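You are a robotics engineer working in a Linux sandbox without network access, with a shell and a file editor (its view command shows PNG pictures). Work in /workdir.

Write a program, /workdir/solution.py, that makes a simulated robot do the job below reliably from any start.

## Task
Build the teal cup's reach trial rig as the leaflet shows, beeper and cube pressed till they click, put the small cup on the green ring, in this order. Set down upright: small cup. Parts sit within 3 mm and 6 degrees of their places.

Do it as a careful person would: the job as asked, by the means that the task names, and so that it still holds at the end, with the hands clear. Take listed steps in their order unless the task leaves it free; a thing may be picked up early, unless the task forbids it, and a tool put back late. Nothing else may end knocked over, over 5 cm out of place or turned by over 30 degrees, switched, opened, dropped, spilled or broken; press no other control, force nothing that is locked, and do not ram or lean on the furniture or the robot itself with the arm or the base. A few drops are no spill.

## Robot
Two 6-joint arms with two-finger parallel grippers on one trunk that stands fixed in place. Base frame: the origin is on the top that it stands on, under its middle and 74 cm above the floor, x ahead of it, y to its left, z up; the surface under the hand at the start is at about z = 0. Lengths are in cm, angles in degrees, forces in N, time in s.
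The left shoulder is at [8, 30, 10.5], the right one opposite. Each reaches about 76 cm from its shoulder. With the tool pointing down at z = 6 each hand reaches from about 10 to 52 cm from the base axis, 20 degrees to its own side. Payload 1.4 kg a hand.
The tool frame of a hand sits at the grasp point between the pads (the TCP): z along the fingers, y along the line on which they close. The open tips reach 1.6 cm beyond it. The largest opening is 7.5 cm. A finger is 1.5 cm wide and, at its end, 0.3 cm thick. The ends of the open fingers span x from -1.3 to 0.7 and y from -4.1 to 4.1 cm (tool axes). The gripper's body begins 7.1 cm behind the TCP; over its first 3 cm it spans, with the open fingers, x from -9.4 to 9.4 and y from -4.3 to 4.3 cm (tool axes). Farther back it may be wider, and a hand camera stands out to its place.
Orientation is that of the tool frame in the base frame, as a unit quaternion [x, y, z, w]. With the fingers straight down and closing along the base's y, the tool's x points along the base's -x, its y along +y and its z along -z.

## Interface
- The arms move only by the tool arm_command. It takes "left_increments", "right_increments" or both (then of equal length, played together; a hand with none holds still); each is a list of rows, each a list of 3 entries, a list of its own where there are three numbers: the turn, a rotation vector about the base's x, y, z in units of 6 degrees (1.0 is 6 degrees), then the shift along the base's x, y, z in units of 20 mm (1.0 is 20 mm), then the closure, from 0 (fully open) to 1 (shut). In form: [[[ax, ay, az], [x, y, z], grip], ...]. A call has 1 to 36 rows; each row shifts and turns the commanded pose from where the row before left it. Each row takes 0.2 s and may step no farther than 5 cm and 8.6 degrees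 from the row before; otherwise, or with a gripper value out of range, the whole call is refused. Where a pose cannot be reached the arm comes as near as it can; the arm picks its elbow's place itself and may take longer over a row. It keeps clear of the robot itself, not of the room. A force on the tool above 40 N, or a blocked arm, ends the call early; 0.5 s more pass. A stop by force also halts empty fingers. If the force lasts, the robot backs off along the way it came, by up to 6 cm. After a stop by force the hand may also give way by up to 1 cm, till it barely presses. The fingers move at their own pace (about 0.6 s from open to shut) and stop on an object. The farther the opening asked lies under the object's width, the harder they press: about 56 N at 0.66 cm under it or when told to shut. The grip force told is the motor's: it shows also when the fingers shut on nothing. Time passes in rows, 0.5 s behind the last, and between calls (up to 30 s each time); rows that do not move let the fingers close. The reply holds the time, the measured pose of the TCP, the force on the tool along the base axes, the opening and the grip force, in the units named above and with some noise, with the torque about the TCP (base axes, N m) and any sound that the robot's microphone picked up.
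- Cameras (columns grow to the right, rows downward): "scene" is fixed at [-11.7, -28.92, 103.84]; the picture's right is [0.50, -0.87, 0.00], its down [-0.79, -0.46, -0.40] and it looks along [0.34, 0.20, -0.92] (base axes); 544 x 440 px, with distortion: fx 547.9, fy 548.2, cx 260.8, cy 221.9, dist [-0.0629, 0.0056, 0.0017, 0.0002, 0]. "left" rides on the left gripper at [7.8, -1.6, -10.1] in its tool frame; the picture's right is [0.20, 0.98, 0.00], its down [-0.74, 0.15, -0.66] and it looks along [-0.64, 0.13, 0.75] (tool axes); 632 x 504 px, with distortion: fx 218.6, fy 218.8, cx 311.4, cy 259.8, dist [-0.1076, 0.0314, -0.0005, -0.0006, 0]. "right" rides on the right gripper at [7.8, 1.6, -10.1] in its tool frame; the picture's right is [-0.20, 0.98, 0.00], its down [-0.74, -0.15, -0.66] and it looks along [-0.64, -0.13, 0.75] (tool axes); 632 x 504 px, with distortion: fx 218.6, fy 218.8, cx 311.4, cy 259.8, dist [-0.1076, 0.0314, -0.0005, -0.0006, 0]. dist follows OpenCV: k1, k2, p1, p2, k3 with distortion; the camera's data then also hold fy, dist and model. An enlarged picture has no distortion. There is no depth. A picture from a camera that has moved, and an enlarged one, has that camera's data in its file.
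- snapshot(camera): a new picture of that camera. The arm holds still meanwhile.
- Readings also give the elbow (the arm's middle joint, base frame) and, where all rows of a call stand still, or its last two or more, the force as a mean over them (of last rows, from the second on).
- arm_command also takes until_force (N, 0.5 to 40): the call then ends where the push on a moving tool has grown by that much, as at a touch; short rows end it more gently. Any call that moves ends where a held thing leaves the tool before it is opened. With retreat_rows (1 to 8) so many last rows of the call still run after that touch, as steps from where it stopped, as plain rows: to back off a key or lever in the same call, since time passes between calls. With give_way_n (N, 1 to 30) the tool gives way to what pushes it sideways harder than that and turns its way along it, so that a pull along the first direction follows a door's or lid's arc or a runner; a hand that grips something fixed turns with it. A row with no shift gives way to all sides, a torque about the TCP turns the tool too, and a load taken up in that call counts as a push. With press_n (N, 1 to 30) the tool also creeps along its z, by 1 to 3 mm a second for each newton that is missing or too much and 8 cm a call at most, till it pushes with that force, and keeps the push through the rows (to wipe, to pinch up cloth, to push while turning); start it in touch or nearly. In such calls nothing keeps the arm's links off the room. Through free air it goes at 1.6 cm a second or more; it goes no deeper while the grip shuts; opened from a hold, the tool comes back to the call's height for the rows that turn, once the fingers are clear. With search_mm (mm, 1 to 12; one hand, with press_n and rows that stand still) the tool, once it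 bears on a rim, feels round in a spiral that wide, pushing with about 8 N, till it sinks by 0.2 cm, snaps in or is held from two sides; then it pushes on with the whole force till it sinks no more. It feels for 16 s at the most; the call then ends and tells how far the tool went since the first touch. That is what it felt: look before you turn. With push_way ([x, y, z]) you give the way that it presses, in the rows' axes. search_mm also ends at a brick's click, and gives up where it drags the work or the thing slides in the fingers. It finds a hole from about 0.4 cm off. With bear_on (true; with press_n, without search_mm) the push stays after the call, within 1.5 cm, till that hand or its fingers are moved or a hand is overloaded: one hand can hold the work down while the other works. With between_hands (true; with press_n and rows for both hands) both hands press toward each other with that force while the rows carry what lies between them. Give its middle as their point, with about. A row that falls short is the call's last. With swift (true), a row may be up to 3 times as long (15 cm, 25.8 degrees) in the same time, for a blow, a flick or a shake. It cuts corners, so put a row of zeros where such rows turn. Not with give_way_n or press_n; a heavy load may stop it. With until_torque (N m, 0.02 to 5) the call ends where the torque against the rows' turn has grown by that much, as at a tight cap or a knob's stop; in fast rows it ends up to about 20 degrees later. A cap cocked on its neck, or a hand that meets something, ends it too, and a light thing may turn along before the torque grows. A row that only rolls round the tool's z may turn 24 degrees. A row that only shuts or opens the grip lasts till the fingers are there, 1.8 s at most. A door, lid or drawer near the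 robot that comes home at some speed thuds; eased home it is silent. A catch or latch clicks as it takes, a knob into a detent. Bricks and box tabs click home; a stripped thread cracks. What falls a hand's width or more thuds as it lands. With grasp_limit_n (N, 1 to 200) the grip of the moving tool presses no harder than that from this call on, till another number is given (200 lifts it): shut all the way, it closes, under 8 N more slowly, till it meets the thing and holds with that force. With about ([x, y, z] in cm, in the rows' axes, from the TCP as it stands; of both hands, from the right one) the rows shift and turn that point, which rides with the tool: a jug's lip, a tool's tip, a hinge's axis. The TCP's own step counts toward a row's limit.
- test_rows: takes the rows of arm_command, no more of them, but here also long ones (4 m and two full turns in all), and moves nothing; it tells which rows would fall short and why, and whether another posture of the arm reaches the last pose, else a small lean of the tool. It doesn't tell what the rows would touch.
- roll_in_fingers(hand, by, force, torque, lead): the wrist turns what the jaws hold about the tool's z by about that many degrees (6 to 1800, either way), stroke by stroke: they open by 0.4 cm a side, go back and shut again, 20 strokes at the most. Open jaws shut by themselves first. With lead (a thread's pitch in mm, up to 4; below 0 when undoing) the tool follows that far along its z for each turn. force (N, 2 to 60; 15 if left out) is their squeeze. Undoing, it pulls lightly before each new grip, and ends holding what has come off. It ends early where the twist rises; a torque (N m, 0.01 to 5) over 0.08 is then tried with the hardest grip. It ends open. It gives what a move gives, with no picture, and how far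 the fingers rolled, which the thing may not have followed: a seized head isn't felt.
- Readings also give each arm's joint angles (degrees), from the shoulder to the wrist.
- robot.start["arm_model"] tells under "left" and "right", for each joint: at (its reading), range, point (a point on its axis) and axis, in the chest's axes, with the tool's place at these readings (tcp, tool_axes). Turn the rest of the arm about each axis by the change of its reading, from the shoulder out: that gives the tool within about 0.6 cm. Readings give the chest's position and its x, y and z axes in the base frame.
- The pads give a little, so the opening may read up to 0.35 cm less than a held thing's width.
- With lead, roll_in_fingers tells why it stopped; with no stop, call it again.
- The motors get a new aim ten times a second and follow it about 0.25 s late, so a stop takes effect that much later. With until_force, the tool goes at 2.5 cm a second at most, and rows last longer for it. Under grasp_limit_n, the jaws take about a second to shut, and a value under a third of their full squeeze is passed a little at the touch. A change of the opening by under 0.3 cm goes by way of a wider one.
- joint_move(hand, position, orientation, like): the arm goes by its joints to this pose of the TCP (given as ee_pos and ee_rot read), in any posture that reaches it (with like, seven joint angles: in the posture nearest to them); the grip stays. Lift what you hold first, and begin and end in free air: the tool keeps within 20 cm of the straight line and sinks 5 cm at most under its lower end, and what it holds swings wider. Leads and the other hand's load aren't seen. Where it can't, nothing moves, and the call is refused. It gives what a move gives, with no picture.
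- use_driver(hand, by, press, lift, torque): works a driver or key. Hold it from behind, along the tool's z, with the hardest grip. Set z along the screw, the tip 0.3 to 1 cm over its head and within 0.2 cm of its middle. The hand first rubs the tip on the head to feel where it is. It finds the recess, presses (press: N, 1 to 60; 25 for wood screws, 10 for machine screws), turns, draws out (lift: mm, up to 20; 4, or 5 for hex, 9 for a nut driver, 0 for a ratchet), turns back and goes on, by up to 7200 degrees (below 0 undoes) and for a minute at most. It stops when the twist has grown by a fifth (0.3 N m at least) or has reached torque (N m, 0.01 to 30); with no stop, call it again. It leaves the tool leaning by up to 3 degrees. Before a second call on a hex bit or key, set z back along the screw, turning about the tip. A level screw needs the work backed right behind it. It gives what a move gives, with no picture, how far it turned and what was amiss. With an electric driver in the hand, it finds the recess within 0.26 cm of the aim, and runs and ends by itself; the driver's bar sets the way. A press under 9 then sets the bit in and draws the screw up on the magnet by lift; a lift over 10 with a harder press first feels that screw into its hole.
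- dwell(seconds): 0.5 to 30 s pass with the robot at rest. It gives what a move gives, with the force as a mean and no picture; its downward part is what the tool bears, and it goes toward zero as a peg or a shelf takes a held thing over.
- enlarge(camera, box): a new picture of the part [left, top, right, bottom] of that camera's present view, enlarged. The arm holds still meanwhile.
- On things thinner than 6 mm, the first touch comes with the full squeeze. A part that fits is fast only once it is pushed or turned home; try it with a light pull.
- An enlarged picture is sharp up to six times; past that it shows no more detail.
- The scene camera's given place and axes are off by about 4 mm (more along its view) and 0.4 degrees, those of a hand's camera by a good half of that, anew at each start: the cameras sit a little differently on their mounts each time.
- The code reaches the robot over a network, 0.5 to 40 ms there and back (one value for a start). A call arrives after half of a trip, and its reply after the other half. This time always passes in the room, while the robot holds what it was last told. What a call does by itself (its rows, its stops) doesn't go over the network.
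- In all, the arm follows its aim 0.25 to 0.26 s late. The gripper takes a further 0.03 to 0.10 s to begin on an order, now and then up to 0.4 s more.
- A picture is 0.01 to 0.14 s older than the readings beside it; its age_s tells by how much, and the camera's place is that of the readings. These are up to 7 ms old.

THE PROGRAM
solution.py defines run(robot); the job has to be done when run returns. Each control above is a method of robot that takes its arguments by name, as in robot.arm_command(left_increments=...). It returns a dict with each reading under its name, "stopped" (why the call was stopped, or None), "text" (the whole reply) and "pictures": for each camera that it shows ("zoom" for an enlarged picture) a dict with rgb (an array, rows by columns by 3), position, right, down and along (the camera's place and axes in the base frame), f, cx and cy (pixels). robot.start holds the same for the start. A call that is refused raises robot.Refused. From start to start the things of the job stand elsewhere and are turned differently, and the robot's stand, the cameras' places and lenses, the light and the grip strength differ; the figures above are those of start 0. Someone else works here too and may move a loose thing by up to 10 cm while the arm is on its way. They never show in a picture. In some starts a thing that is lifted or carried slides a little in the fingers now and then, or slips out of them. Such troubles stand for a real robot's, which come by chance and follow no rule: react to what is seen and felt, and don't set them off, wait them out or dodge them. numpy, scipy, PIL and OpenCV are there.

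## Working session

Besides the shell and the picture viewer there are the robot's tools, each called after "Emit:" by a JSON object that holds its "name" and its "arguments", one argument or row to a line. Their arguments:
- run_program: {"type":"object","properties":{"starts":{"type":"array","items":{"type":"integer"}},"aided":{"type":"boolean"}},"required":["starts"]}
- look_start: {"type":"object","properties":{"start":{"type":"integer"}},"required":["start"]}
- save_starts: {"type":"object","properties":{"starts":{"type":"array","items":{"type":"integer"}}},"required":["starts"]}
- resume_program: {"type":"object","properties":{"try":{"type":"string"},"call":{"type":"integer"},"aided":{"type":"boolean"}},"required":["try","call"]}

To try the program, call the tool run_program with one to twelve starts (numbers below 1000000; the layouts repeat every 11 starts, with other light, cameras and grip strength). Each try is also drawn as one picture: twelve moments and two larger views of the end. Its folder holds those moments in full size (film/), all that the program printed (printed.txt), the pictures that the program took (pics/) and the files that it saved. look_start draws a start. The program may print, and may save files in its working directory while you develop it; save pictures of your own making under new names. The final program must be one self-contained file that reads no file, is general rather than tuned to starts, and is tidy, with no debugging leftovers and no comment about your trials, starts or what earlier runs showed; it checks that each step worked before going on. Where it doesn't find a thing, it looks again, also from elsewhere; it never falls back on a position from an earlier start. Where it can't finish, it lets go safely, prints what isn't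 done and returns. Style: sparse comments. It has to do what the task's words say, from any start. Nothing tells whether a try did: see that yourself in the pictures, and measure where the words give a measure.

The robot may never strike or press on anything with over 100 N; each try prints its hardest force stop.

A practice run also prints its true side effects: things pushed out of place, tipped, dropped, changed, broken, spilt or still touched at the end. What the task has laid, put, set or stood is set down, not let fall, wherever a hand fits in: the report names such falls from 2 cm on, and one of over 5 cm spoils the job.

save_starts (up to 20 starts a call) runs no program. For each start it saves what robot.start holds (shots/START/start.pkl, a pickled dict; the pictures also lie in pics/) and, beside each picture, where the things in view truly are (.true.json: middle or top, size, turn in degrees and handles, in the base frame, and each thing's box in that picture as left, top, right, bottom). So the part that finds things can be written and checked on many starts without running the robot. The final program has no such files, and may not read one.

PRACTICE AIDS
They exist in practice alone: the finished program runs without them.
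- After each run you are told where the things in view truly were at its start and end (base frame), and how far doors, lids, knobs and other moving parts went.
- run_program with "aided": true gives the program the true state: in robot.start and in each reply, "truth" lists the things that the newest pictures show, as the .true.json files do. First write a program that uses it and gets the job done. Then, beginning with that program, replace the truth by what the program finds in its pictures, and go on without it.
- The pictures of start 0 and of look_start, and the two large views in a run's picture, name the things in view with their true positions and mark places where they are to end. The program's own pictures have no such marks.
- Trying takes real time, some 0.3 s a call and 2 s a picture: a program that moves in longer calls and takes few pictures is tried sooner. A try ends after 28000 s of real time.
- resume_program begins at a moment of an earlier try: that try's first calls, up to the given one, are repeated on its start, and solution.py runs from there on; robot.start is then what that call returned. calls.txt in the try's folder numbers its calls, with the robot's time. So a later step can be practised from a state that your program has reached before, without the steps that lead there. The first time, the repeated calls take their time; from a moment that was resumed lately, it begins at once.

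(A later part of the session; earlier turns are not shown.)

View /workdir/runs/041_start207/film.png

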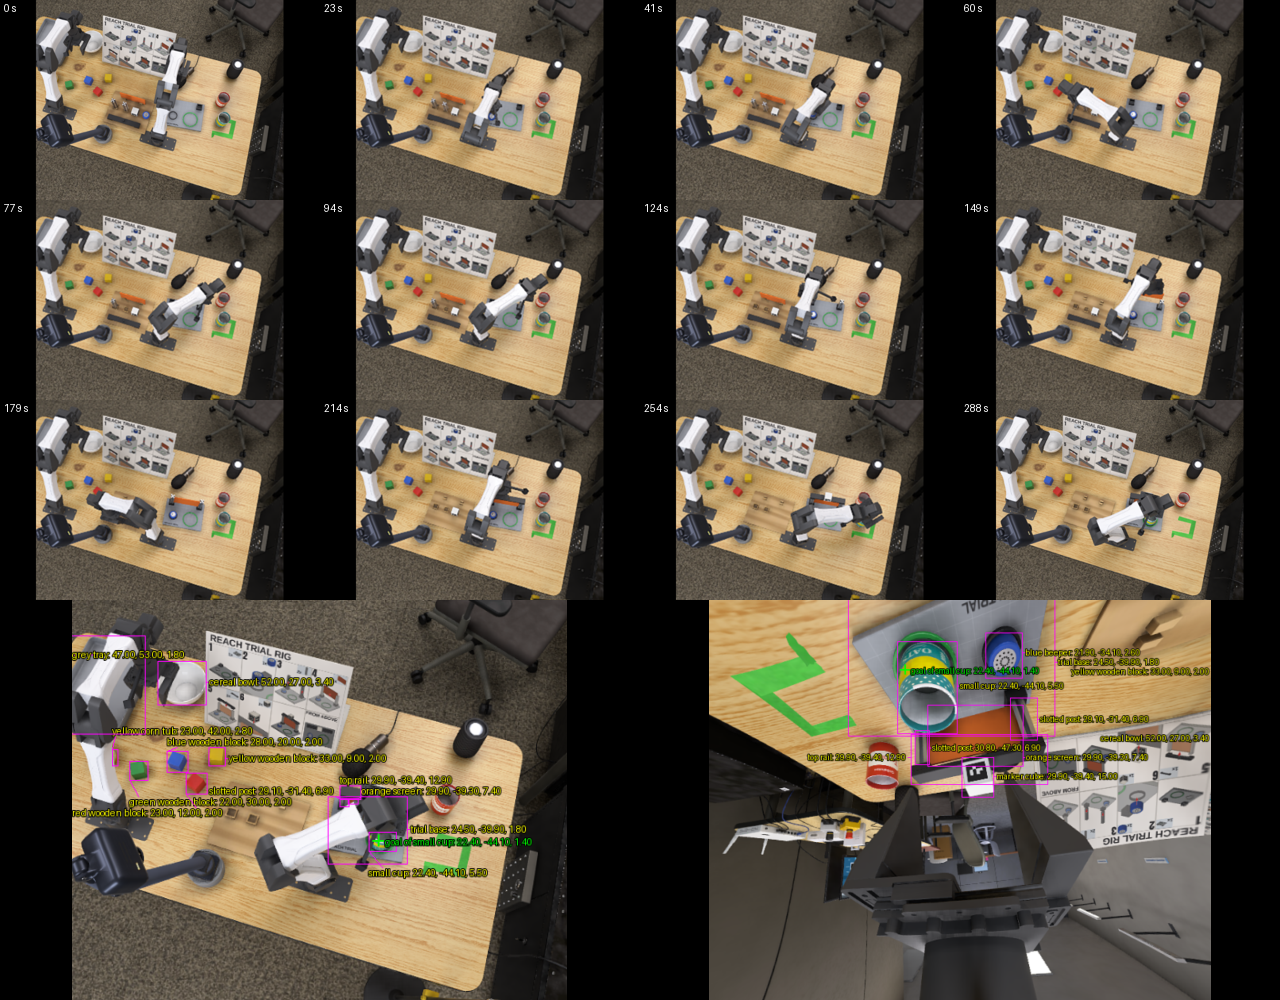

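Emit:
{"name": "run_program", "arguments": {
  "starts": [1307,5021,17444,48213,90577,133702,265819,402366,555001,718290,864437,999120],
  "aided": false
}}

```text
start 1307: the program ran to its end; ended at 310 s after 248 calls; force stops 0; side effects: none; picture: runs/042_start1307/film.png
truly, at the start (base frame, cm): trial base middle [24.5, -39.9, 1.8], turned -84.0 degrees; slotted post middle [17.6, -1.1, 6.3], turned -91.0 degrees; slotted post middle [17.6, -7.6, 6.3], turned -91.0 degrees; orange screen middle [24.0, -9.6, 4.6], turned -91.0 degrees; top rail middle [10.6, -8.5, 2.3], turned -91.0 degrees; marker cube middle [17.5, -13.1, 2.6], turned -91.0 degrees; blue beeper middle [17.4, -19.6, 2.0], turned -91.0 degrees; small cup middle [26.8, -61.4, 4.1], turned -115.0 degrees; foam windscreen middle [42.0, -31.7, 3.7], turned -26.0 degrees; microphone middle [47.5, -34.4, 2.8], turned -26.0 degrees; microphone mute button middle [50.6, -36.0, 4.3], slid to -0.0 (shut 0.0, open 0.2); cereal bowl middle [52.0, 27.0, 3.4], turned -90.0 degrees; blue wooden block middle [28.0, 20.0, 2.0], turned -93.0 degrees; green wooden block middle [22.0, 30.0, 2.0], turned -59.0 degrees; yellow corn tub middle [23.0, 42.0, 2.8], turned -60.0 degrees; yellow wooden block middle [33.0, 9.0, 2.0], turned -76.0 degrees
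truly, at the end (base frame, cm): trial base middle [24.5, -39.9, 1.8], turned -84.0 degrees; slotted post middle [29.2, -31.4, 6.9], turned -84.0 degrees; slotted post middle [30.8, -47.3, 6.9], turned -84.0 degrees; orange screen middle [30.0, -39.3, 7.4], turned 96.0 degrees; top rail middle [30.0, -39.3, 12.9], turned -84.0 degrees; marker cube middle [30.0, -39.3, 15.0], turned -174.0 degrees; blue beeper middle [21.9, -34.1, 2.6], turned -143.0 degrees; small cup middle [22.6, -44.1, 5.5], turned -95.0 degrees; green ring top [22.4, -44.1, 1.4], turned -84.0 degrees; cereal bowl middle [52.0, 27.0, 3.4], turned -90.0 degrees; blue wooden block middle [28.0, 20.0, 2.0], turned -93.0 degrees; green wooden block middle [22.0, 30.0, 2.0], turned -59.0 degrees; yellow corn tub middle [23.0, 42.0, 2.8], turned -60.0 degrees; yellow wooden block middle [33.0, 9.0, 2.0], turned -76.0 degrees; red wooden block middle [23.0, 12.0, 2.0], turned -110.0 degrees; grey tray middle [47.0, 53.0, 1.8], turned 0.0 degrees
truly, parts that move: microphone mute button slides from 0 (shut) to 2 (open) mm: -0 at the start, -0 to -0 on the way, -0 at the end
The rig is built and the cup is on its ring.

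start 5021: the program ran to its end; ended at 289 s after 237 calls; force stops 0; side effects: none; picture: runs/042_start5021/film.png
truly, at the start (base frame, cm): trial base middle [21.8, -34.9, 1.8], turned -94.0 degrees; slotted post middle [20.3, 7.8, 6.3], turned -98.0 degrees; slotted post middle [19.4, 1.4, 6.3], turned -98.0 degrees; orange screen middle [25.5, -1.6, 4.6], turned -98.0 degrees; top rail middle [12.3, 1.4, 2.3], turned -98.0 degrees; marker cube middle [18.6, -4.1, 2.6], turned -98.0 degrees; blue beeper middle [17.6, -10.5, 2.0], turned -98.0 degrees; small cup middle [25.4, -57.1, 4.1], turned -130.0 degrees; green ring top [19.0, -38.7, 1.4], turned -94.0 degrees; foam windscreen middle [42.0, -21.7, 3.7], turned -26.0 degrees; microphone middle [47.5, -24.4, 2.8], turned -26.0 degrees; microphone mute button middle [50.6, -26.0, 4.3], slid to -0.0 (shut 0.0, open 0.2); blue wooden block middle [28.0, 30.0, 2.0], turned -93.0 degrees; yellow wooden block middle [33.0, 19.0, 2.0], turned -76.0 degrees; cereal bowl middle [52.0, 37.0, 3.4], turned -90.0 degrees; red wooden block middle [23.0, 22.0, 2.0], turned -110.0 degrees
truly, at the end (base frame, cm): trial base middle [21.8, -34.9, 1.8], turned -94.0 degrees; slotted post middle [27.8, -27.4, 6.9], turned -94.0 degrees; slotted post middle [26.6, -43.3, 6.9], turned 176.0 degrees; orange screen middle [27.2, -35.2, 7.4], turned 86.0 degrees; top rail middle [27.3, -35.4, 12.9], turned -94.0 degrees; marker cube middle [27.3, -35.4, 15.0], turned 175.0 degrees; blue beeper middle [20.2, -28.8, 2.6], turned -122.0 degrees; small cup middle [19.0, -38.7, 5.5], turned -113.0 degrees; green ring top [19.0, -38.7, 1.4], turned -94.0 degrees; yellow corn tub middle [23.0, 52.0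, 2.8], turned -60.0 degrees; green wooden block middle [22.0, 40.0, 2.0], turned -59.0 degrees; blue wooden block middle [28.0, 30.0, 2.0], turned -93.0 degrees; cereal bowl middle [52.0, 37.0, 3.4], turned -90.0 degrees; grey tray middle [47.0, 63.0, 1.8], turned 0.0 degrees; red wooden block middle [23.0, 22.0, 2.0], turned -110.0 degrees; yellow wooden block middle [33.0, 19.0, 2.0], turned -76.0 degrees
truly, parts that move: microphone mute button slides from 0 (shut) to 2 (open) mm: -0 at the start, -0 to -0 on the way, -0 at the end
The rig is built and the cup is on its ring.

start 17444: the program ran to its end; ended at 268 s after 219 calls; force stops 0; side effects: none; picture: runs/042_start17444/film.png
truly, at the start (base frame, cm): trial base middle [24.5, -39.9, 1.8], turned -84.0 degrees; slotted post middle [17.6, -1.1, 6.3], turned -91.0 degrees; slotted post middle [17.6, -7.6, 6.3], turned -91.0 degrees; orange screen middle [24.0, -9.6, 4.6], turned -91.0 degrees; top rail middle [10.6, -8.5, 2.3], turned -91.0 degrees; marker cube middle [17.5, -13.1, 2.6], turned -91.0 degrees; blue beeper middle [17.4, -19.6, 2.0], turned -91.0 degrees; small cup middle [26.8, -61.4, 4.1], turned -115.0 degrees; green ring top [22.4, -44.1, 1.4], turned -84.0 degrees; foam windscreen middle [42.0, -31.7, 3.7], turned -26.0 degrees; microphone middle [47.5, -34.4, 2.8], turned -26.0 degrees; microphone mute button middle [50.6, -36.0, 4.3], slid to -0.0 (shut 0.0, open 0.2); cereal bowl middle [52.0, 27.0, 3.4], turned -90.0 degrees; blue wooden block middle [28.0, 20.0, 2.0], turned -93.0 degrees; green wooden block middle [22.0, 30.0, 2.0], turned -59.0 degrees; yellow corn tub middle [23.0, 42.0, 2.8], turned -60.0 degrees
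truly, at the end (base frame, cm): trial base middle [24.5, -39.9, 1.8], turned -84.0 degrees; slotted post middle [29.1, -31.4, 6.9], turned -84.0 degrees; slotted post middle [30.8, -47.3, 6.9], turned -84.0 degrees; orange screen middle [29.9, -39.4, 7.4], turned 96.0 degrees; top rail middle [30.0, -39.4, 12.9], turned -84.0 degrees; marker cube middle [30.0, -39.4, 15.0], turned 96.0 degrees; blue beeper middle [21.9, -34.1, 2.6], turned -143.0 degrees; small cup middle [22.5, -44.1, 5.5], turned -80.0 degrees; green ring top [22.4, -44.1, 1.4], turned -84.0 degrees; cereal bowl middle [52.0, 27.0, 3.4], turned -90.0 degrees; blue wooden block middle [28.0, 20.0, 2.0], turned -93.0 degrees; green wooden block middle [22.0, 30.0, 2.0], turned -59.0 degrees; yellow corn tub middle [23.0, 42.0, 2.8], turned -60.0 degrees; yellow wooden block middle [33.0, 9.0, 2.0], turned -76.0 degrees; red wooden block middle [23.0, 12.0, 2.0], turned -110.0 degrees; grey tray middle [47.0, 53.0, 1.8], turned 0.0 degrees
truly, parts that move: microphone mute button slides from 0 (shut) to 2 (open) mm: -0 at the start, -0 to -0 on the way, -0 at the end
The rig is built and the cup is on its ring.

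start 48213: the program ran to its end; ended at 284 s after 226 calls; force stops 0; side effects: none; picture: runs/042_start48213/film.png
truly, at the start (base frame, cm): trial base middle [25.5, -19.3, 1.8], turned -93.0 degrees; slotted post middle [24.1, 17.8, 6.3], turned -102.0 degrees; slotted post middle [22.8, 11.4, 6.3], turned -102.0 degrees; orange screen middle [28.8, 8.1, 4.6], turned -102.0 degrees; top rail middle [15.8, 11.8, 2.3], turned -102.0 degrees; marker cube middle [21.7, 6.0, 2.6], turned -102.0 degrees; blue beeper middle [20.4, -0.3, 2.0], turned -102.0 degrees; small cup middle [27.1, -42.5, 4.1], turned -129.0 degrees; green ring top [22.8, -23.1, 1.4], turned -93.0 degrees; yellow wooden block middle [33.0, 29.0, 2.0], turned -76.0 degrees; red tomato tub middle [45.9, -42.2, 4.1], turned -41.0 degrees; blue wooden block middle [28.0, 40.0, 2.0], turned -93.0 degrees; trial rig leaflet middle [53.0, 16.5, 13.3], turned -90.0 degrees; microphone mute button middle [50.6, -16.0, 4.3], slid to -0.0 (shut 0.0, open 0.2); microphone middle [47.5, -14.4, 2.8], turned -26.0 degrees; red wooden block middle [23.0, 32.0, 2.0], turned -110.0 degrees
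truly, at the end (base frame, cm): trial base middle [25.5, -19.3, 1.8], turned -93.0 degrees; slotted post middle [31.4, -11.6, 6.9], turned -93.0 degrees; slotted post middle [30.6, -27.6, 6.9], turned -93.0 degrees; orange screen middle [30.9, -19.7, 7.4], turned -93.0 degrees; top rail middle [30.9, -19.6, 12.9], turned -93.0 degrees; marker cube middle [30.9, -19.6, 15.0], turned -93.0 degrees; blue beeper middle [23.8, -13.2, 2.6], turned -122.0 degrees; small cup middle [22.9, -23.2, 5.5], turned 15.0 degrees; green ring top [22.8, -23.1, 1.4], turned -93.0 degrees; blue wooden block middle [28.0, 40.0, 2.0], turned -93.0 degrees; green wooden block middle [22.0, 50.0, 2.0], turned -59.0 degrees; yellow corn tub middle [23.0, 62.0, 2.8], turned -60.0 degrees; cereal bowl middle [52.0, 47.0, 3.4], turned -90.0 degrees; yellow wooden block middle [33.0, 29.0, 2.0], turned -76.0 degrees; red wooden block middle [23.0, 32.0, 2.0], turned -110.0 degrees; foam windscreen middle [42.0, -11.7, 3.7], turned -26.0 degrees
truly, parts that move: microphone mute button slides from 0 (shut) to 2 (open) mm: -0 at the start, -0 to -0 on the way, -0 at the end
The rig is built and the cup is on its ring.

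start 90577: the program ran to its end; ended at 336 s after 254 calls; force stops 0; side effects: none; picture: runs/042_start90577/film.png
truly, at the start (base frame, cm): trial base middle [22.6, -44.6, 1.8], turned -107.0 degrees; slotted post middle [21.5, -2.6, 6.3], turned -90.0 degrees; slotted post middle [21.5, -9.1, 6.3], turned -90.0 degrees; orange screen middle [27.9, -11.1, 4.6], turned -90.0 degrees; top rail middle [14.4, -10.1, 2.3], turned -90.0 degrees; marker cube middle [21.4, -14.6, 2.6], turned -90.0 degrees; blue beeper middle [21.4, -21.1, 2.0], turned -90.0 degrees; small cup middle [25.6, -67.4, 4.1], turned -95.0 degrees; green ring top [19.0, -47.7, 1.4], turned -107.0 degrees; foam windscreen middle [42.0, -31.7, 3.7], turned -26.0 degrees; microphone middle [47.5, -34.4, 2.8], turned -26.0 degrees; microphone mute button middle [50.6, -36.0, 4.3], slid to -0.0 (shut 0.0, open 0.2); cereal bowl middle [52.0, 27.0, 3.4], turned -90.0 degrees; blue wooden block middle [28.0, 20.0, 2.0], turned -93.0 degrees; green wooden block middle [22.0, 30.0, 2.0], turned -59.0 degrees; yellow corn tub middle [23.0, 42.0, 2.8], turned -60.0 degrees
truly, at the end (base frame, cm): trial base middle [22.6, -44.6, 1.8], turned -107.0 degrees; slotted post middle [30.2, -38.5, 6.9], turned -107.0 degrees; slotted post middle [25.5, -53.8, 6.9], turned -17.0 degrees; orange screen middle [27.8, -46.1, 7.4], turned 73.0 degrees; top rail middle [27.9, -46.1, 12.9], turned -107.0 degrees; marker cube middle [27.9, -46.1, 15.0], turned 73.0 degrees; blue beeper middle [22.5, -38.3, 2.6], turned -153.0 degrees; small cup middle [19.2, -47.6, 5.5], turned -57.0 degrees; green ring top [19.0, -47.7, 1.4], turned -107.0 degrees; yellow corn tub middle [23.0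, 42.0, 2.8], turned -60.0 degrees; grey tray middle [47.0, 53.0, 1.8], turned 0.0 degrees; green wooden block middle [22.0, 30.0, 2.0], turned -59.0 degrees; cereal bowl middle [52.0, 27.0, 3.4], turned -90.0 degrees; blue wooden block middle [28.0, 20.0, 2.0], turned -93.0 degrees; foam windscreen middle [42.0, -31.7, 3.7], turned -26.0 degrees; red tomato tub middle [41.3, -59.5, 4.1], turned 25.0 degrees
truly, parts that move: microphone mute button slides from 0 (shut) to 2 (open) mm: -0 at the start, -0 to -0 on the way, -0 at the end
Setback: the post 2 has left the fingers.
Setback: the post 2 is not home.
The rig is built and the cup is on its ring.

start 133702: the program ran to its end; ended at 264 s after 209 calls; force stops 0; side effects: none; picture: runs/042_start133702/film.png
truly, at the start (base frame, cm): trial base middle [23.4, -36.0, 1.8], turned -92.0 degrees; slotted post middle [22.3, 5.3, 6.3], turned -102.0 degrees; slotted post middle [21.0, -1.1, 6.3], turned -102.0 degrees; orange screen middle [27.0, -4.4, 4.6], turned -102.0 degrees; top rail middle [14.0, -0.7, 2.3], turned -102.0 degrees; marker cube middle [19.9, -6.5, 2.6], turned -102.0 degrees; blue beeper middle [18.6, -12.8, 2.0], turned -102.0 degrees; small cup middle [23.9, -56.7, 4.1], turned -82.0 degrees; green ring top [20.8, -39.9, 1.4], turned -92.0 degrees; foam windscreen middle [42.0, -21.7, 3.7], turned -26.0 degrees; microphone middle [47.5, -24.4, 2.8], turned -26.0 degrees; microphone mute button middle [50.6, -26.0, 4.3], slid to -0.0 (shut 0.0, open 0.2); blue wooden block middle [28.0, 30.0, 2.0], turned -93.0 degrees; yellow wooden block middle [33.0, 19.0, 2.0], turned -76.0 degrees; cereal bowl middle [52.0, 37.0, 3.4], turned -90.0 degrees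; red wooden block middle [23.0, 22.0, 2.0], turned -110.0 degrees
truly, at the end (base frame, cm): trial base middle [23.4, -36.0, 1.8], turned -92.0 degrees; slotted post middle [29.1, -28.1, 6.9], turned -92.0 degrees; slotted post middle [28.7, -44.1, 6.9], turned -92.0 degrees; orange screen middle [28.9, -36.1, 7.4], turned 88.0 degrees; top rail middle [29.0, -36.2, 12.9], turned -92.0 degrees; marker cube middle [29.0, -36.2, 15.0], turned 178.0 degrees; blue beeper middle [21.6, -29.9, 2.6], turned -135.0 degrees; small cup middle [20.9, -39.9, 5.5], turned -28.0 degrees; green ring top [20.8, -39.9, 1.4], turned -92.0 degrees; yellow corn tub middle [23.0, 52.0, 2.8], turned -60.0 degrees; green wooden block middle [22.0, 40.0, 2.0], turned -59.0 degrees; blue wooden block middle [28.0, 30.0, 2.0], turned -93.0 degrees; grey tray middle [47.0, 63.0, 1.8], turned 0.0 degrees; cereal bowl middle [52.0, 37.0, 3.4], turned -90.0 degrees; red wooden block middle [23.0, 22.0, 2.0], turned -110.0 degrees; yellow wooden block middle [33.0, 19.0, 2.0], turned -76.0 degrees
truly, parts that move: microphone mute button slides from 0 (shut) to 2 (open) mm: -0 at the start, -0 to -0 on the way, -0 at the end
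The rig is built and the cup is on its ring.

start 265819: the program ran to its end; ended at 316 s after 246 calls; force stops 0; side effects: none; picture: runs/042_start265819/film.png
truly, at the start (base frame, cm): trial base middle [24.1, -19.8, 1.8], turned -93.0 degrees; slotted post middle [27.6, 19.6, 6.3], turned -97.0 degrees; slotted post middle [26.8, 13.2, 6.3], turned -97.0 degrees; orange screen middle [33.0, 10.4, 4.6], turned -97.0 degrees; top rail middle [19.7, 13.1, 2.3], turned -97.0 degrees; marker cube middle [26.1, 7.7, 2.6], turned -97.0 degrees; blue beeper middle [25.3, 1.3, 2.0], turned -97.0 degrees; small cup middle [28.2, -44.7, 4.1], turned -133.0 degrees; green ring top [21.4, -23.6, 1.4], turned -93.0 degrees; yellow wooden block middle [33.0, 29.0, 2.0], turned -76.0 degrees; blue wooden block middle [28.0, 40.0, 2.0], turned -93.0 degrees; trial rig leaflet middle [53.0, 16.5, 13.3], turned -90.0 degrees; red tomato tub middle [45.2, -44.9, 4.1], turned -36.0 degrees; microphone mute button middle [50.6, -16.0, 4.3], slid to -0.0 (shut 0.0, open 0.2); red wooden block middle [23.0, 32.0, 2.0], turned -110.0 degrees; microphone middle [47.5, -14.4, 2.8], turned -26.0 degrees
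truly, at the end (base frame, cm): trial base middle [24.1, -19.7, 1.8], turned -93.0 degrees; slotted post middle [30.1, -12.1, 6.9], turned 177.0 degrees; slotted post middle [29.1, -28.1, 6.9], turned -93.0 degrees; orange screen middle [29.6, -20.2, 7.4], turned -93.0 degrees; top rail middle [29.6, -20.1, 12.9], turned -93.0 degrees; marker cube middle [29.6, -20.1, 15.0], turned -93.0 degrees; blue beeper middle [22.5, -13.6, 2.6], turned -111.0 degrees; small cup middle [21.5, -23.6, 5.5], turned -44.0 degrees; green ring top [21.4, -23.6, 1.4], turned -93.0 degrees; blue wooden block middle [28.0, 40.0, 2.0], turned -93.0 degrees; green wooden block middle [22.0, 50.0, 2.0], turned -59.0 degrees; yellow corn tub middle [23.0, 62.0, 2.8], turned -60.0 degrees; cereal bowl middle [52.0, 47.0, 3.4], turned -90.0 degrees; red wooden block middle [23.0, 32.0, 2.0], turned -110.0 degrees; yellow wooden block middle [33.0, 29.0, 2.0], turned -76.0 degrees; foam windscreen middle [42.0, -11.7, 3.7], turned -26.0 degrees
truly, parts that move: microphone mute button slides from 0 (shut) to 2 (open) mm: -0 at the start, -0 to -0 on the way, -0 at the end
The rig is built and the cup is on its ring.

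start 402366: the program ran to its end; ended at 287 s after 231 calls; force stops 0; side effects: none; picture: runs/042_start402366/film.png
truly, at the start (base frame, cm): trial base middle [23.4, -36.0, 1.8], turned -92.0 degrees; slotted post middle [22.3, 5.3, 6.3], turned -102.0 degrees; slotted post middle [21.0, -1.1, 6.3], turned -102.0 degrees; orange screen middle [27.0, -4.4, 4.6], turned -102.0 degrees; top rail middle [14.0, -0.7, 2.3], turned -102.0 degrees; marker cube middle [19.9, -6.5, 2.6], turned -102.0 degrees; blue beeper middle [18.6, -12.8, 2.0], turned -102.0 degrees; small cup middle [23.9, -56.7, 4.1], turned -82.0 degrees; green ring top [20.8, -39.9, 1.4], turned -92.0 degrees; foam windscreen middle [42.0, -21.7, 3.7], turned -26.0 degrees; microphone middle [47.5, -24.4, 2.8], turned -26.0 degrees; microphone mute button middle [50.6, -26.0, 4.3], slid to -0.0 (shut 0.0, open 0.2); blue wooden block middle [28.0, 30.0, 2.0], turned -93.0 degrees; yellow wooden block middle [33.0, 19.0, 2.0], turned -76.0 degrees; cereal bowl middle [52.0, 37.0, 3.4], turned -90.0 degrees; red wooden block middle [23.0, 22.0, 2.0], turned -110.0 degrees
truly, at the end (base frame, cm): trial base middle [23.4, -36.0, 1.8], turned -92.0 degrees; slotted post middle [29.1, -28.1, 6.9], turned -92.0 degrees; slotted post middle [28.7, -44.1, 6.9], turned -91.0 degrees; orange screen middle [28.9, -36.1, 7.4], turned 88.0 degrees; top rail middle [29.0, -36.2, 12.9], turned -92.0 degrees; marker cube middle [29.0, -36.2, 15.0], turned 179.0 degrees; blue beeper middle [21.6, -29.9, 2.6], turned -138.0 degrees; small cup middle [20.9, -39.8, 5.5], turned -52.0 degrees; green ring top [20.8, -39.9, 1.4], turned -92.0 degrees; yellow corn tub middle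 [23.0, 52.0, 2.8], turned -60.0 degrees; green wooden block middle [22.0, 40.0, 2.0], turned -59.0 degrees; blue wooden block middle [28.0, 30.0, 2.0], turned -93.0 degrees; grey tray middle [47.0, 63.0, 1.8], turned 0.0 degrees; cereal bowl middle [52.0, 37.0, 3.4], turned -90.0 degrees; red wooden block middle [23.0, 22.0, 2.0], turned -110.0 degrees; red tomato tub middle [42.3, -52.6, 4.1], turned -32.0 degrees
truly, parts that move: microphone mute button slides from 0 (shut) to 2 (open) mm: -0 at the start, -0 to -0 on the way, -0 at the end
The rig is built and the cup is on its ring.

start 555001: the program ran to its end; ended at 311 s after 252 calls; force stops 0; side effects: none; picture: runs/042_start555001/film.png
truly, at the start (base frame, cm): trial base middle [23.2, -41.6, 1.8], turned -90.0 degrees; slotted post middle [30.4, -0.7, 6.3], turned -99.0 degrees; slotted post middle [29.4, -7.1, 6.3], turned -99.0 degrees; orange screen middle [35.5, -10.0, 4.6], turned -99.0 degrees; top rail middle [22.3, -7.0, 2.3], turned -99.0 degrees; marker cube middle [28.6, -12.5, 2.6], turned -99.0 degrees; blue beeper middle [27.6, -19.0, 2.0], turned -99.0 degrees; small cup middle [26.7, -63.5, 4.1], turned -97.0 degrees; foam windscreen middle [42.0, -31.7, 3.7], turned -26.0 degrees; microphone middle [47.5, -34.4, 2.8], turned -26.0 degrees; microphone mute button middle [50.6, -36.0, 4.3], slid to -0.0 (shut 0.0, open 0.2); cereal bowl middle [52.0, 27.0, 3.4], turned -90.0 degrees; blue wooden block middle [28.0, 20.0, 2.0], turned -93.0 degrees; green wooden block middle [22.0, 30.0, 2.0], turned -59.0 degrees; yellow corn tub middle [23.0, 42.0, 2.8], turned -60.0 degrees; yellow wooden block middle [33.0, 9.0, 2.0], turned -76.0 degrees
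truly, at the end (base frame, cm): trial base middle [23.2, -41.6, 1.8], turned -90.0 degrees; slotted post middle [28.8, -33.6, 6.9], turned -91.0 degrees; slotted post middle [28.7, -49.6, 6.9], turned -90.0 degrees; orange screen middle [28.7, -41.6, 7.4], turned 89.0 degrees; top rail middle [28.7, -41.6, 12.9], turned -90.0 degrees; marker cube middle [28.7, -41.6, 15.0], turned 89.0 degrees; blue beeper middle [21.3, -35.6, 2.6], turned -135.0 degrees; small cup middle [20.8, -45.6, 5.5], turned -71.0 degrees; green ring top [20.7, -45.6, 1.4], turned -90.0 degrees; yellow corn tub middle [23.0, 42.0, 2.8], turned -60.0 degrees; grey tray middle [47.0, 53.0, 1.8], turned 0.0 degrees; green wooden block middle [22.0, 30.0, 2.0], turned -59.0 degrees; cereal bowl middle [52.0, 27.0, 3.4], turned -90.0 degrees; foam windscreen middle [42.0, -31.7, 3.7], turned -26.0 degrees; blue wooden block middle [28.0, 20.0, 2.0], turned -93.0 degrees; microphone middle [47.5, -34.4, 2.8], turned -26.0 degrees
truly, parts that move: microphone mute button slides from 0 (shut) to 2 (open) mm: -0 at the start, -0 to -0 on the way, -0 at the end
The rig is built and the cup is on its ring.

start 718290: the program ran to its end; ended at 269 s after 213 calls; force stops 0; side effects: none; picture: runs/042_start718290/film.png
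truly, at the start (base frame, cm): trial base middle [23.2, -21.1, 1.8], turned -74.0 degrees; slotted post middle [29.8, 17.3, 6.3], turned -86.0 degrees; slotted post middle [30.2, 10.8, 6.3], turned -86.0 degrees; orange screen middle [36.9, 9.3, 4.6], turned -86.0 degrees; top rail middle [23.3, 9.3, 2.3], turned -86.0 degrees; marker cube middle [30.6, 5.3, 2.6], turned -86.0 degrees; blue beeper middle [31.1, -1.2, 2.0], turned -86.0 degrees; small cup middle [20.4, -47.5, 4.1], turned -128.0 degrees; green ring top [21.9, -25.7, 1.4], turned -74.0 degrees; yellow wooden block middle [33.0, 29.0, 2.0], turned -76.0 degrees; red tomato tub middle [43.0, -43.1, 4.1], turned -16.0 degrees; blue wooden block middle [28.0, 40.0, 2.0], turned -93.0 degrees; trial rig leaflet middle [53.0, 16.5, 13.3], turned -90.0 degrees; microphone mute button middle [50.6, -16.0, 4.3], slid to -0.0 (shut 0.0, open 0.2); microphone middle [47.5, -14.4, 2.8], turned -26.0 degrees; red wooden block middle [23.0, 32.0, 2.0], turned -110.0 degrees
truly, at the end (base frame, cm): trial base middle [23.2, -21.1, 1.8], turned -74.0 degrees; slotted post middle [26.3, -11.9, 6.9], turned -164.0 degrees; slotted post middle [30.7, -27.4, 6.9], turned -74.0 degrees; orange screen middle [28.5, -19.8, 7.4], turned -74.0 degrees; top rail middle [28.5, -19.6, 12.9], turned -74.0 degrees; marker cube middle [28.5, -19.6, 15.0], turned -74.0 degrees; blue beeper middle [19.7, -15.9, 2.6], turned -89.0 degrees; small cup middle [21.9, -25.6, 5.5], turned -54.0 degrees; blue wooden block middle [28.0, 40.0, 2.0], turned -93.0 degrees; green wooden block middle [22.0, 50.0, 2.0], turned -59.0 degrees; yellow corn tub middle [23.0, 62.0, 2.8], turned -60.0 degrees; cereal bowl middle [52.0, 47.0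, 3.4], turned -90.0 degrees; yellow wooden block middle [33.0, 29.0, 2.0], turned -76.0 degrees; red wooden block middle [23.0, 32.0, 2.0], turned -110.0 degrees; foam windscreen middle [42.0, -11.7, 3.7], turned -26.0 degrees; grey tray middle [47.0, 73.0, 1.8], turned 0.0 degrees
truly, parts that move: microphone mute button slides from 0 (shut) to 2 (open) mm: -0 at the start, -0 to -0 on the way, -0 at the end
The rig is built and the cup is on its ring.

start 864437: the program ran to its end; ended at 280 s after 227 calls; force stops 0; side effects: none; picture: runs/042_start864437/film.png
truly, at the start (base frame, cm): trial base middle [23.6, -18.4, 1.8], turned -75.0 degrees; slotted post middle [29.6, 17.6, 6.3], turned -95.0 degrees; slotted post middle [29.0, 11.2, 6.3], turned -95.0 degrees; orange screen middle [35.3, 8.6, 4.6], turned -95.0 degrees; top rail middle [22.0, 10.7, 2.3], turned -95.0 degrees; marker cube middle [28.6, 5.7, 2.6], turned -95.0 degrees; blue beeper middle [28.0, -0.8, 2.0], turned -95.0 degrees; small cup middle [27.7, -41.5, 4.1], turned -96.0 degrees; green ring top [22.2, -22.9, 1.4], turned -75.0 degrees; yellow wooden block middle [33.0, 29.0, 2.0], turned -76.0 degrees; blue wooden block middle [28.0, 40.0, 2.0], turned -93.0 degrees; trial rig leaflet middle [53.0, 16.5, 13.3], turned -90.0 degrees; microphone mute button middle [50.6, -16.0, 4.3], slid to -0.0 (shut 0.0, open 0.2); microphone middle [47.5, -14.4, 2.8], turned -26.0 degrees; red wooden block middle [23.0, 32.0, 2.0], turned -110.0 degrees; foam windscreen middle [42.0, -11.7, 3.7], turned -26.0 degrees
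truly, at the end (base frame, cm): trial base middle [23.6, -18.4, 1.8], turned -75.0 degrees; slotted post middle [26.8, -9.2, 6.9], turned -165.0 degrees; slotted post middle [30.9, -24.7, 6.9], turned -75.0 degrees; orange screen middle [28.8, -17.1, 7.4], turned -75.0 degrees; top rail middle [28.8, -16.9, 12.9], turned -75.0 degrees; marker cube middle [28.8, -16.9, 15.0], turned -75.0 degrees; blue beeper middle [20.1, -13.1, 2.6], turned -87.0 degrees; small cup middle [22.2, -22.9, 5.5], turned 76.0 degrees; blue wooden block middle [28.0, 40.0, 2.0], turned -93.0 degrees; green wooden block middle [22.0, 50.0, 2.0], turned -59.0 degrees; yellow corn tub middle [23.0, 62.0, 2.8], turned -60.0 degrees; cereal bowl middle [52.0, 47.0, 3.4], turned -90.0 degrees; yellow wooden block middle [33.0, 29.0, 2.0], turned -76.0 degrees; red wooden block middle [23.0, 32.0, 2.0], turned -110.0 degrees; foam windscreen middle [42.0, -11.7, 3.7], turned -26.0 degrees; grey tray middle [47.0, 73.0, 1.8], turned 0.0 degrees
truly, parts that move: microphone mute button slides from 0 (shut) to 2 (open) mm: -0 at the start, -0 to -0 on the way, -0 at the end
The rig is built and the cup is on its ring.

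start 999120: the program ran to its end; ended at 287 s after 229 calls; force stops 0; side effects: none; picture: runs/042_start999120/film.png
truly, at the start (base frame, cm): trial base middle [23.2, -21.1, 1.8], turned -74.0 degrees; slotted post middle [29.8, 17.3, 6.3], turned -86.0 degrees; slotted post middle [30.2, 10.8, 6.3], turned -86.0 degrees; orange screen middle [36.9, 9.3, 4.6], turned -86.0 degrees; top rail middle [23.3, 9.3, 2.3], turned -86.0 degrees; marker cube middle [30.6, 5.3, 2.6], turned -86.0 degrees; blue beeper middle [31.1, -1.2, 2.0], turned -86.0 degrees; small cup middle [20.4, -47.5, 4.1], turned -128.0 degrees; green ring top [21.9, -25.7, 1.4], turned -74.0 degrees; yellow wooden block middle [33.0, 29.0, 2.0], turned -76.0 degrees; red tomato tub middle [43.0, -43.1, 4.1], turned -16.0 degrees; blue wooden block middle [28.0, 40.0, 2.0], turned -93.0 degrees; trial rig leaflet middle [53.0, 16.5, 13.3], turned -90.0 degrees; microphone mute button middle [50.6, -16.0, 4.3], slid to -0.0 (shut 0.0, open 0.2); microphone middle [47.5, -14.4, 2.8], turned -26.0 degrees; red wooden block middle [23.0, 32.0, 2.0], turned -110.0 degrees
truly, at the end (base frame, cm): trial base middle [23.2, -21.1, 1.8], turned -74.0 degrees; slotted post middle [26.3, -11.9, 6.9], turned -164.0 degrees; slotted post middle [30.7, -27.3, 6.9], turned -74.0 degrees; orange screen middle [28.5, -19.7, 7.4], turned -74.0 degrees; top rail middle [28.5, -19.6, 12.9], turned -74.0 degrees; marker cube middle [28.5, -19.6, 15.0], turned -74.0 degrees; blue beeper middle [19.7, -15.9, 2.6], turned -88.0 degrees; small cup middle [21.8, -25.7, 5.5], turned -57.0 degrees; green ring top [21.9, -25.7, 1.4], turned -74.0 degrees; blue wooden block middle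 [28.0, 40.0, 2.0], turned -93.0 degrees; green wooden block middle [22.0, 50.0, 2.0], turned -59.0 degrees; cereal bowl middle [52.0, 47.0, 3.4], turned -90.0 degrees; yellow wooden block middle [33.0, 29.0, 2.0], turned -76.0 degrees; red wooden block middle [23.0, 32.0, 2.0], turned -110.0 degrees; foam windscreen middle [42.0, -11.7, 3.7], turned -26.0 degrees; grey tray middle [47.0, 73.0, 1.8], turned 0.0 degrees
truly, parts that move: microphone mute button slides from 0 (shut) to 2 (open) mm: -0 at the start, -0 to -0 on the way, -0 at the end
Setback: the arm was held up (stopped in row 12 (right hand): the held thing left the tool; the commanded pose is now the measured one).
The rig is built and the cup is on its ring.
```

View /workdir/runs/042_start90577/film.png

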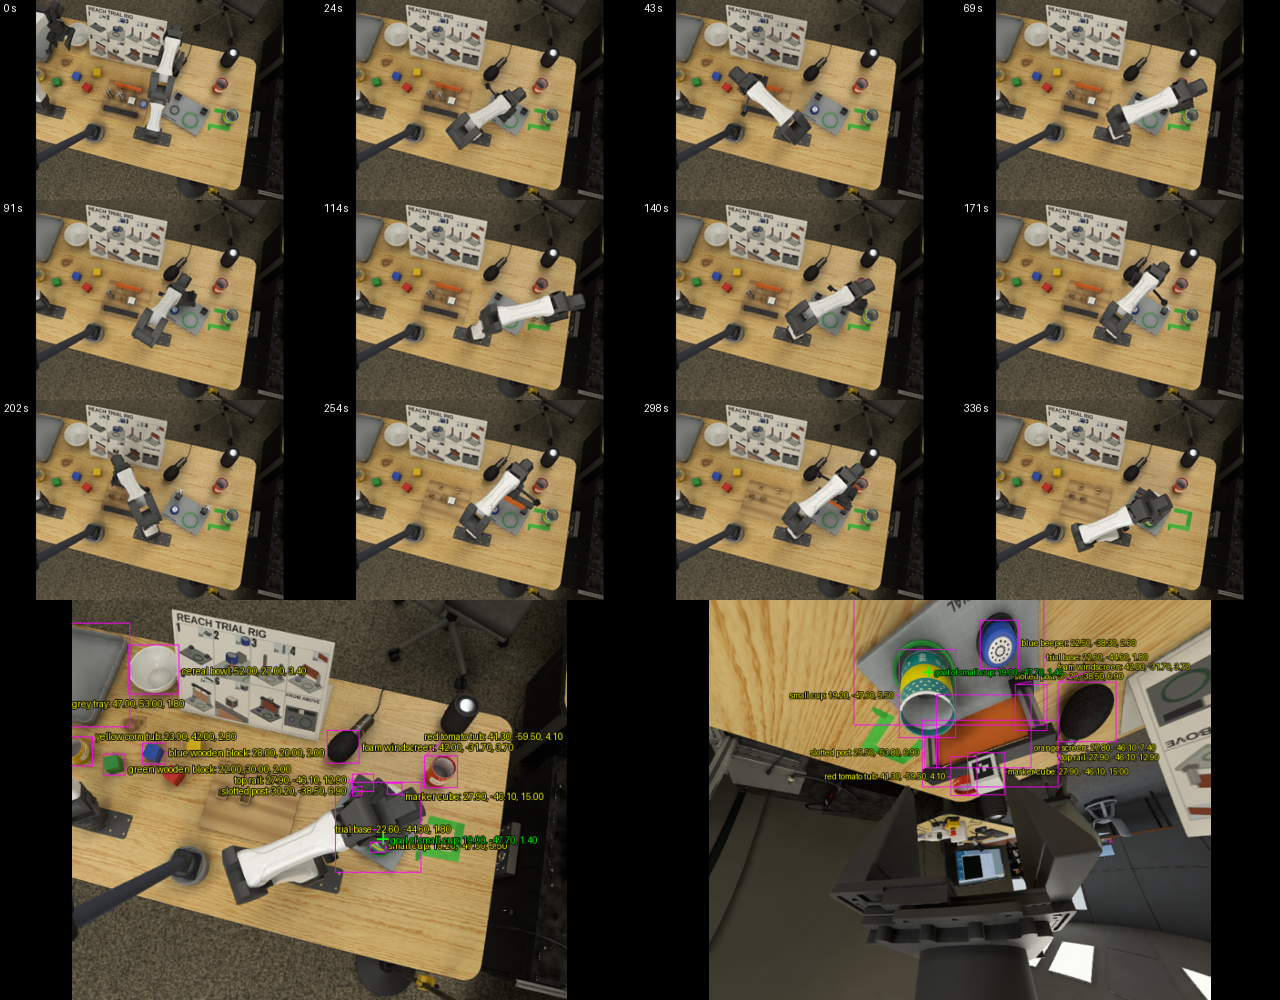

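View /workdir/runs/042_start999120/film.png

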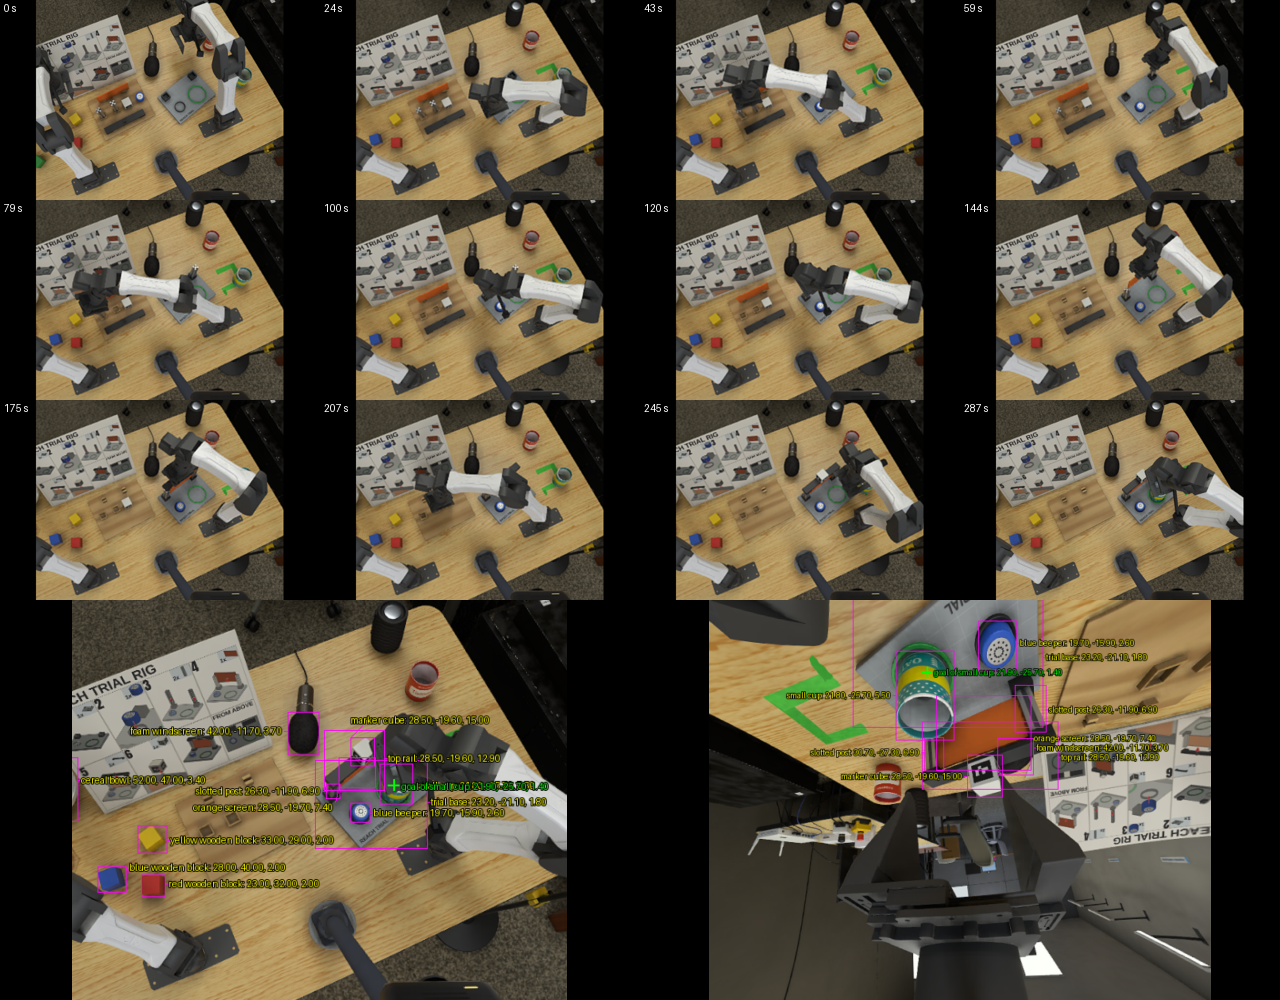

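```bash
cd /workdir/tmp && python3 - <<'E'
import cv2,glob,numpy as np,os
for s,sel in (('90577',slice(6,30)),('999120',slice(0,60))):
    F=sorted(glob.glob(f'/workdir/runs/042_start{s}/pics/*right.png'))[sel]; T=[]
    w,h,n=(210,168,6) if s=='90577' else (158,126,8)
    for f in F:
        im=cv2.resize(cv2.imread(f),(w,h),interpolation=cv2.INTER_AREA); cv2.putText(im,os.path.basename(f)[:3],(2,14),0,0.5,(0,0,255),2); T.append(im)
    T+=[T[0]*0]*(-len(T)%n)
    cv2.imwrite(f'sheet_{s}.png',np.vstack([np.hstack(T[i:i+n]) for i in range(0,len(T),n)])); print(s,len(F))
E
cmp /workdir/solution.py /workdir/runs/042_start999120/solution.py && echo same
```

```text
90577 24
999120 55
same
```

View /workdir/tmp/sheet_90577.png

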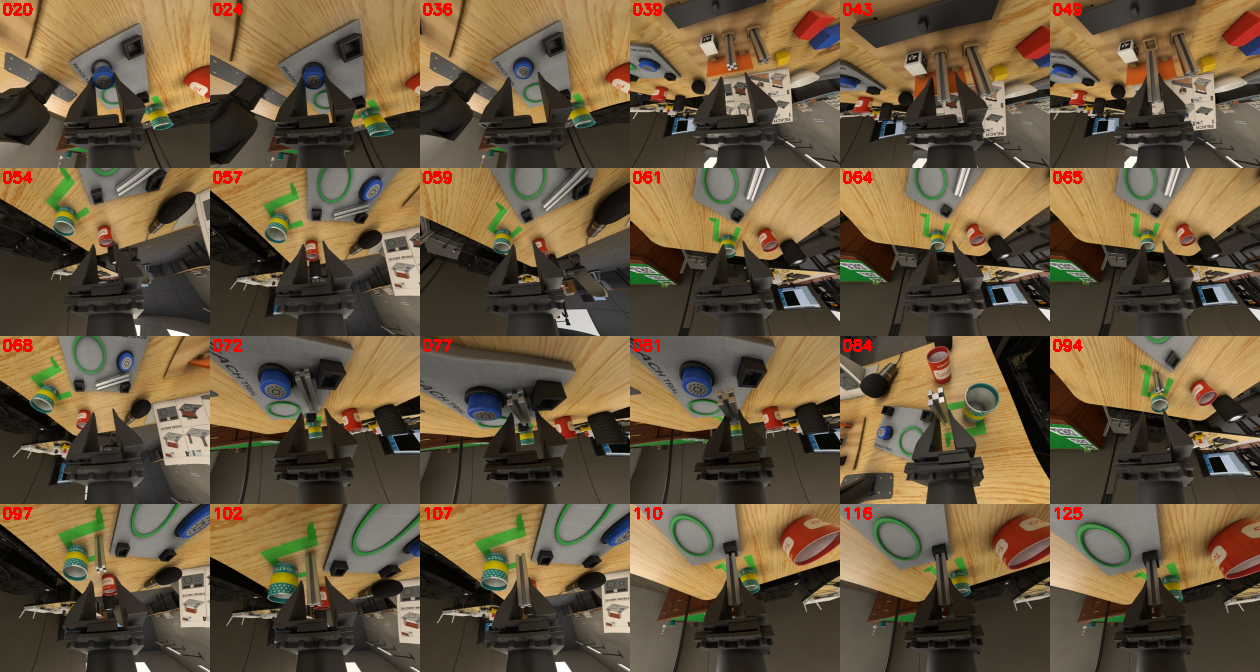

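View /workdir/tmp/sheet_999120.png

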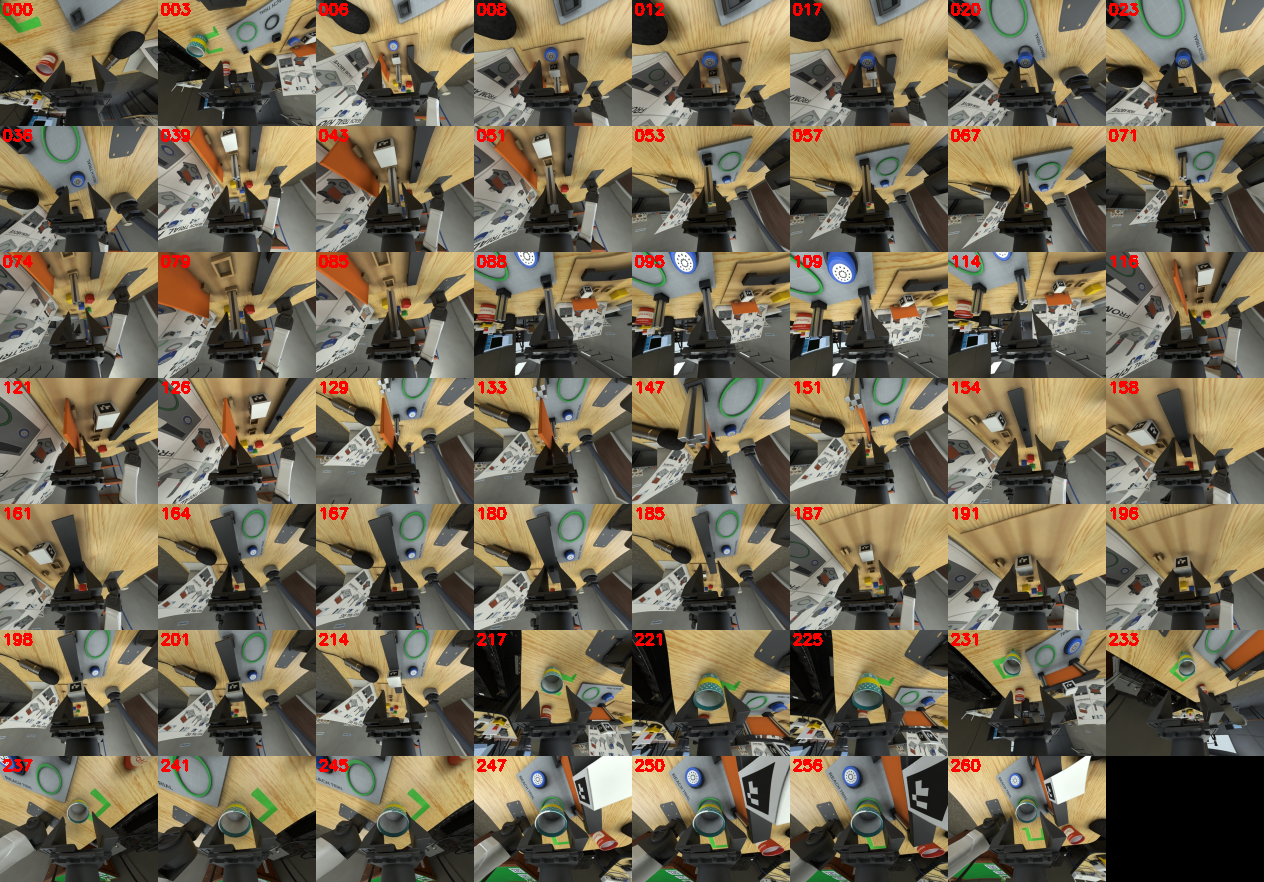

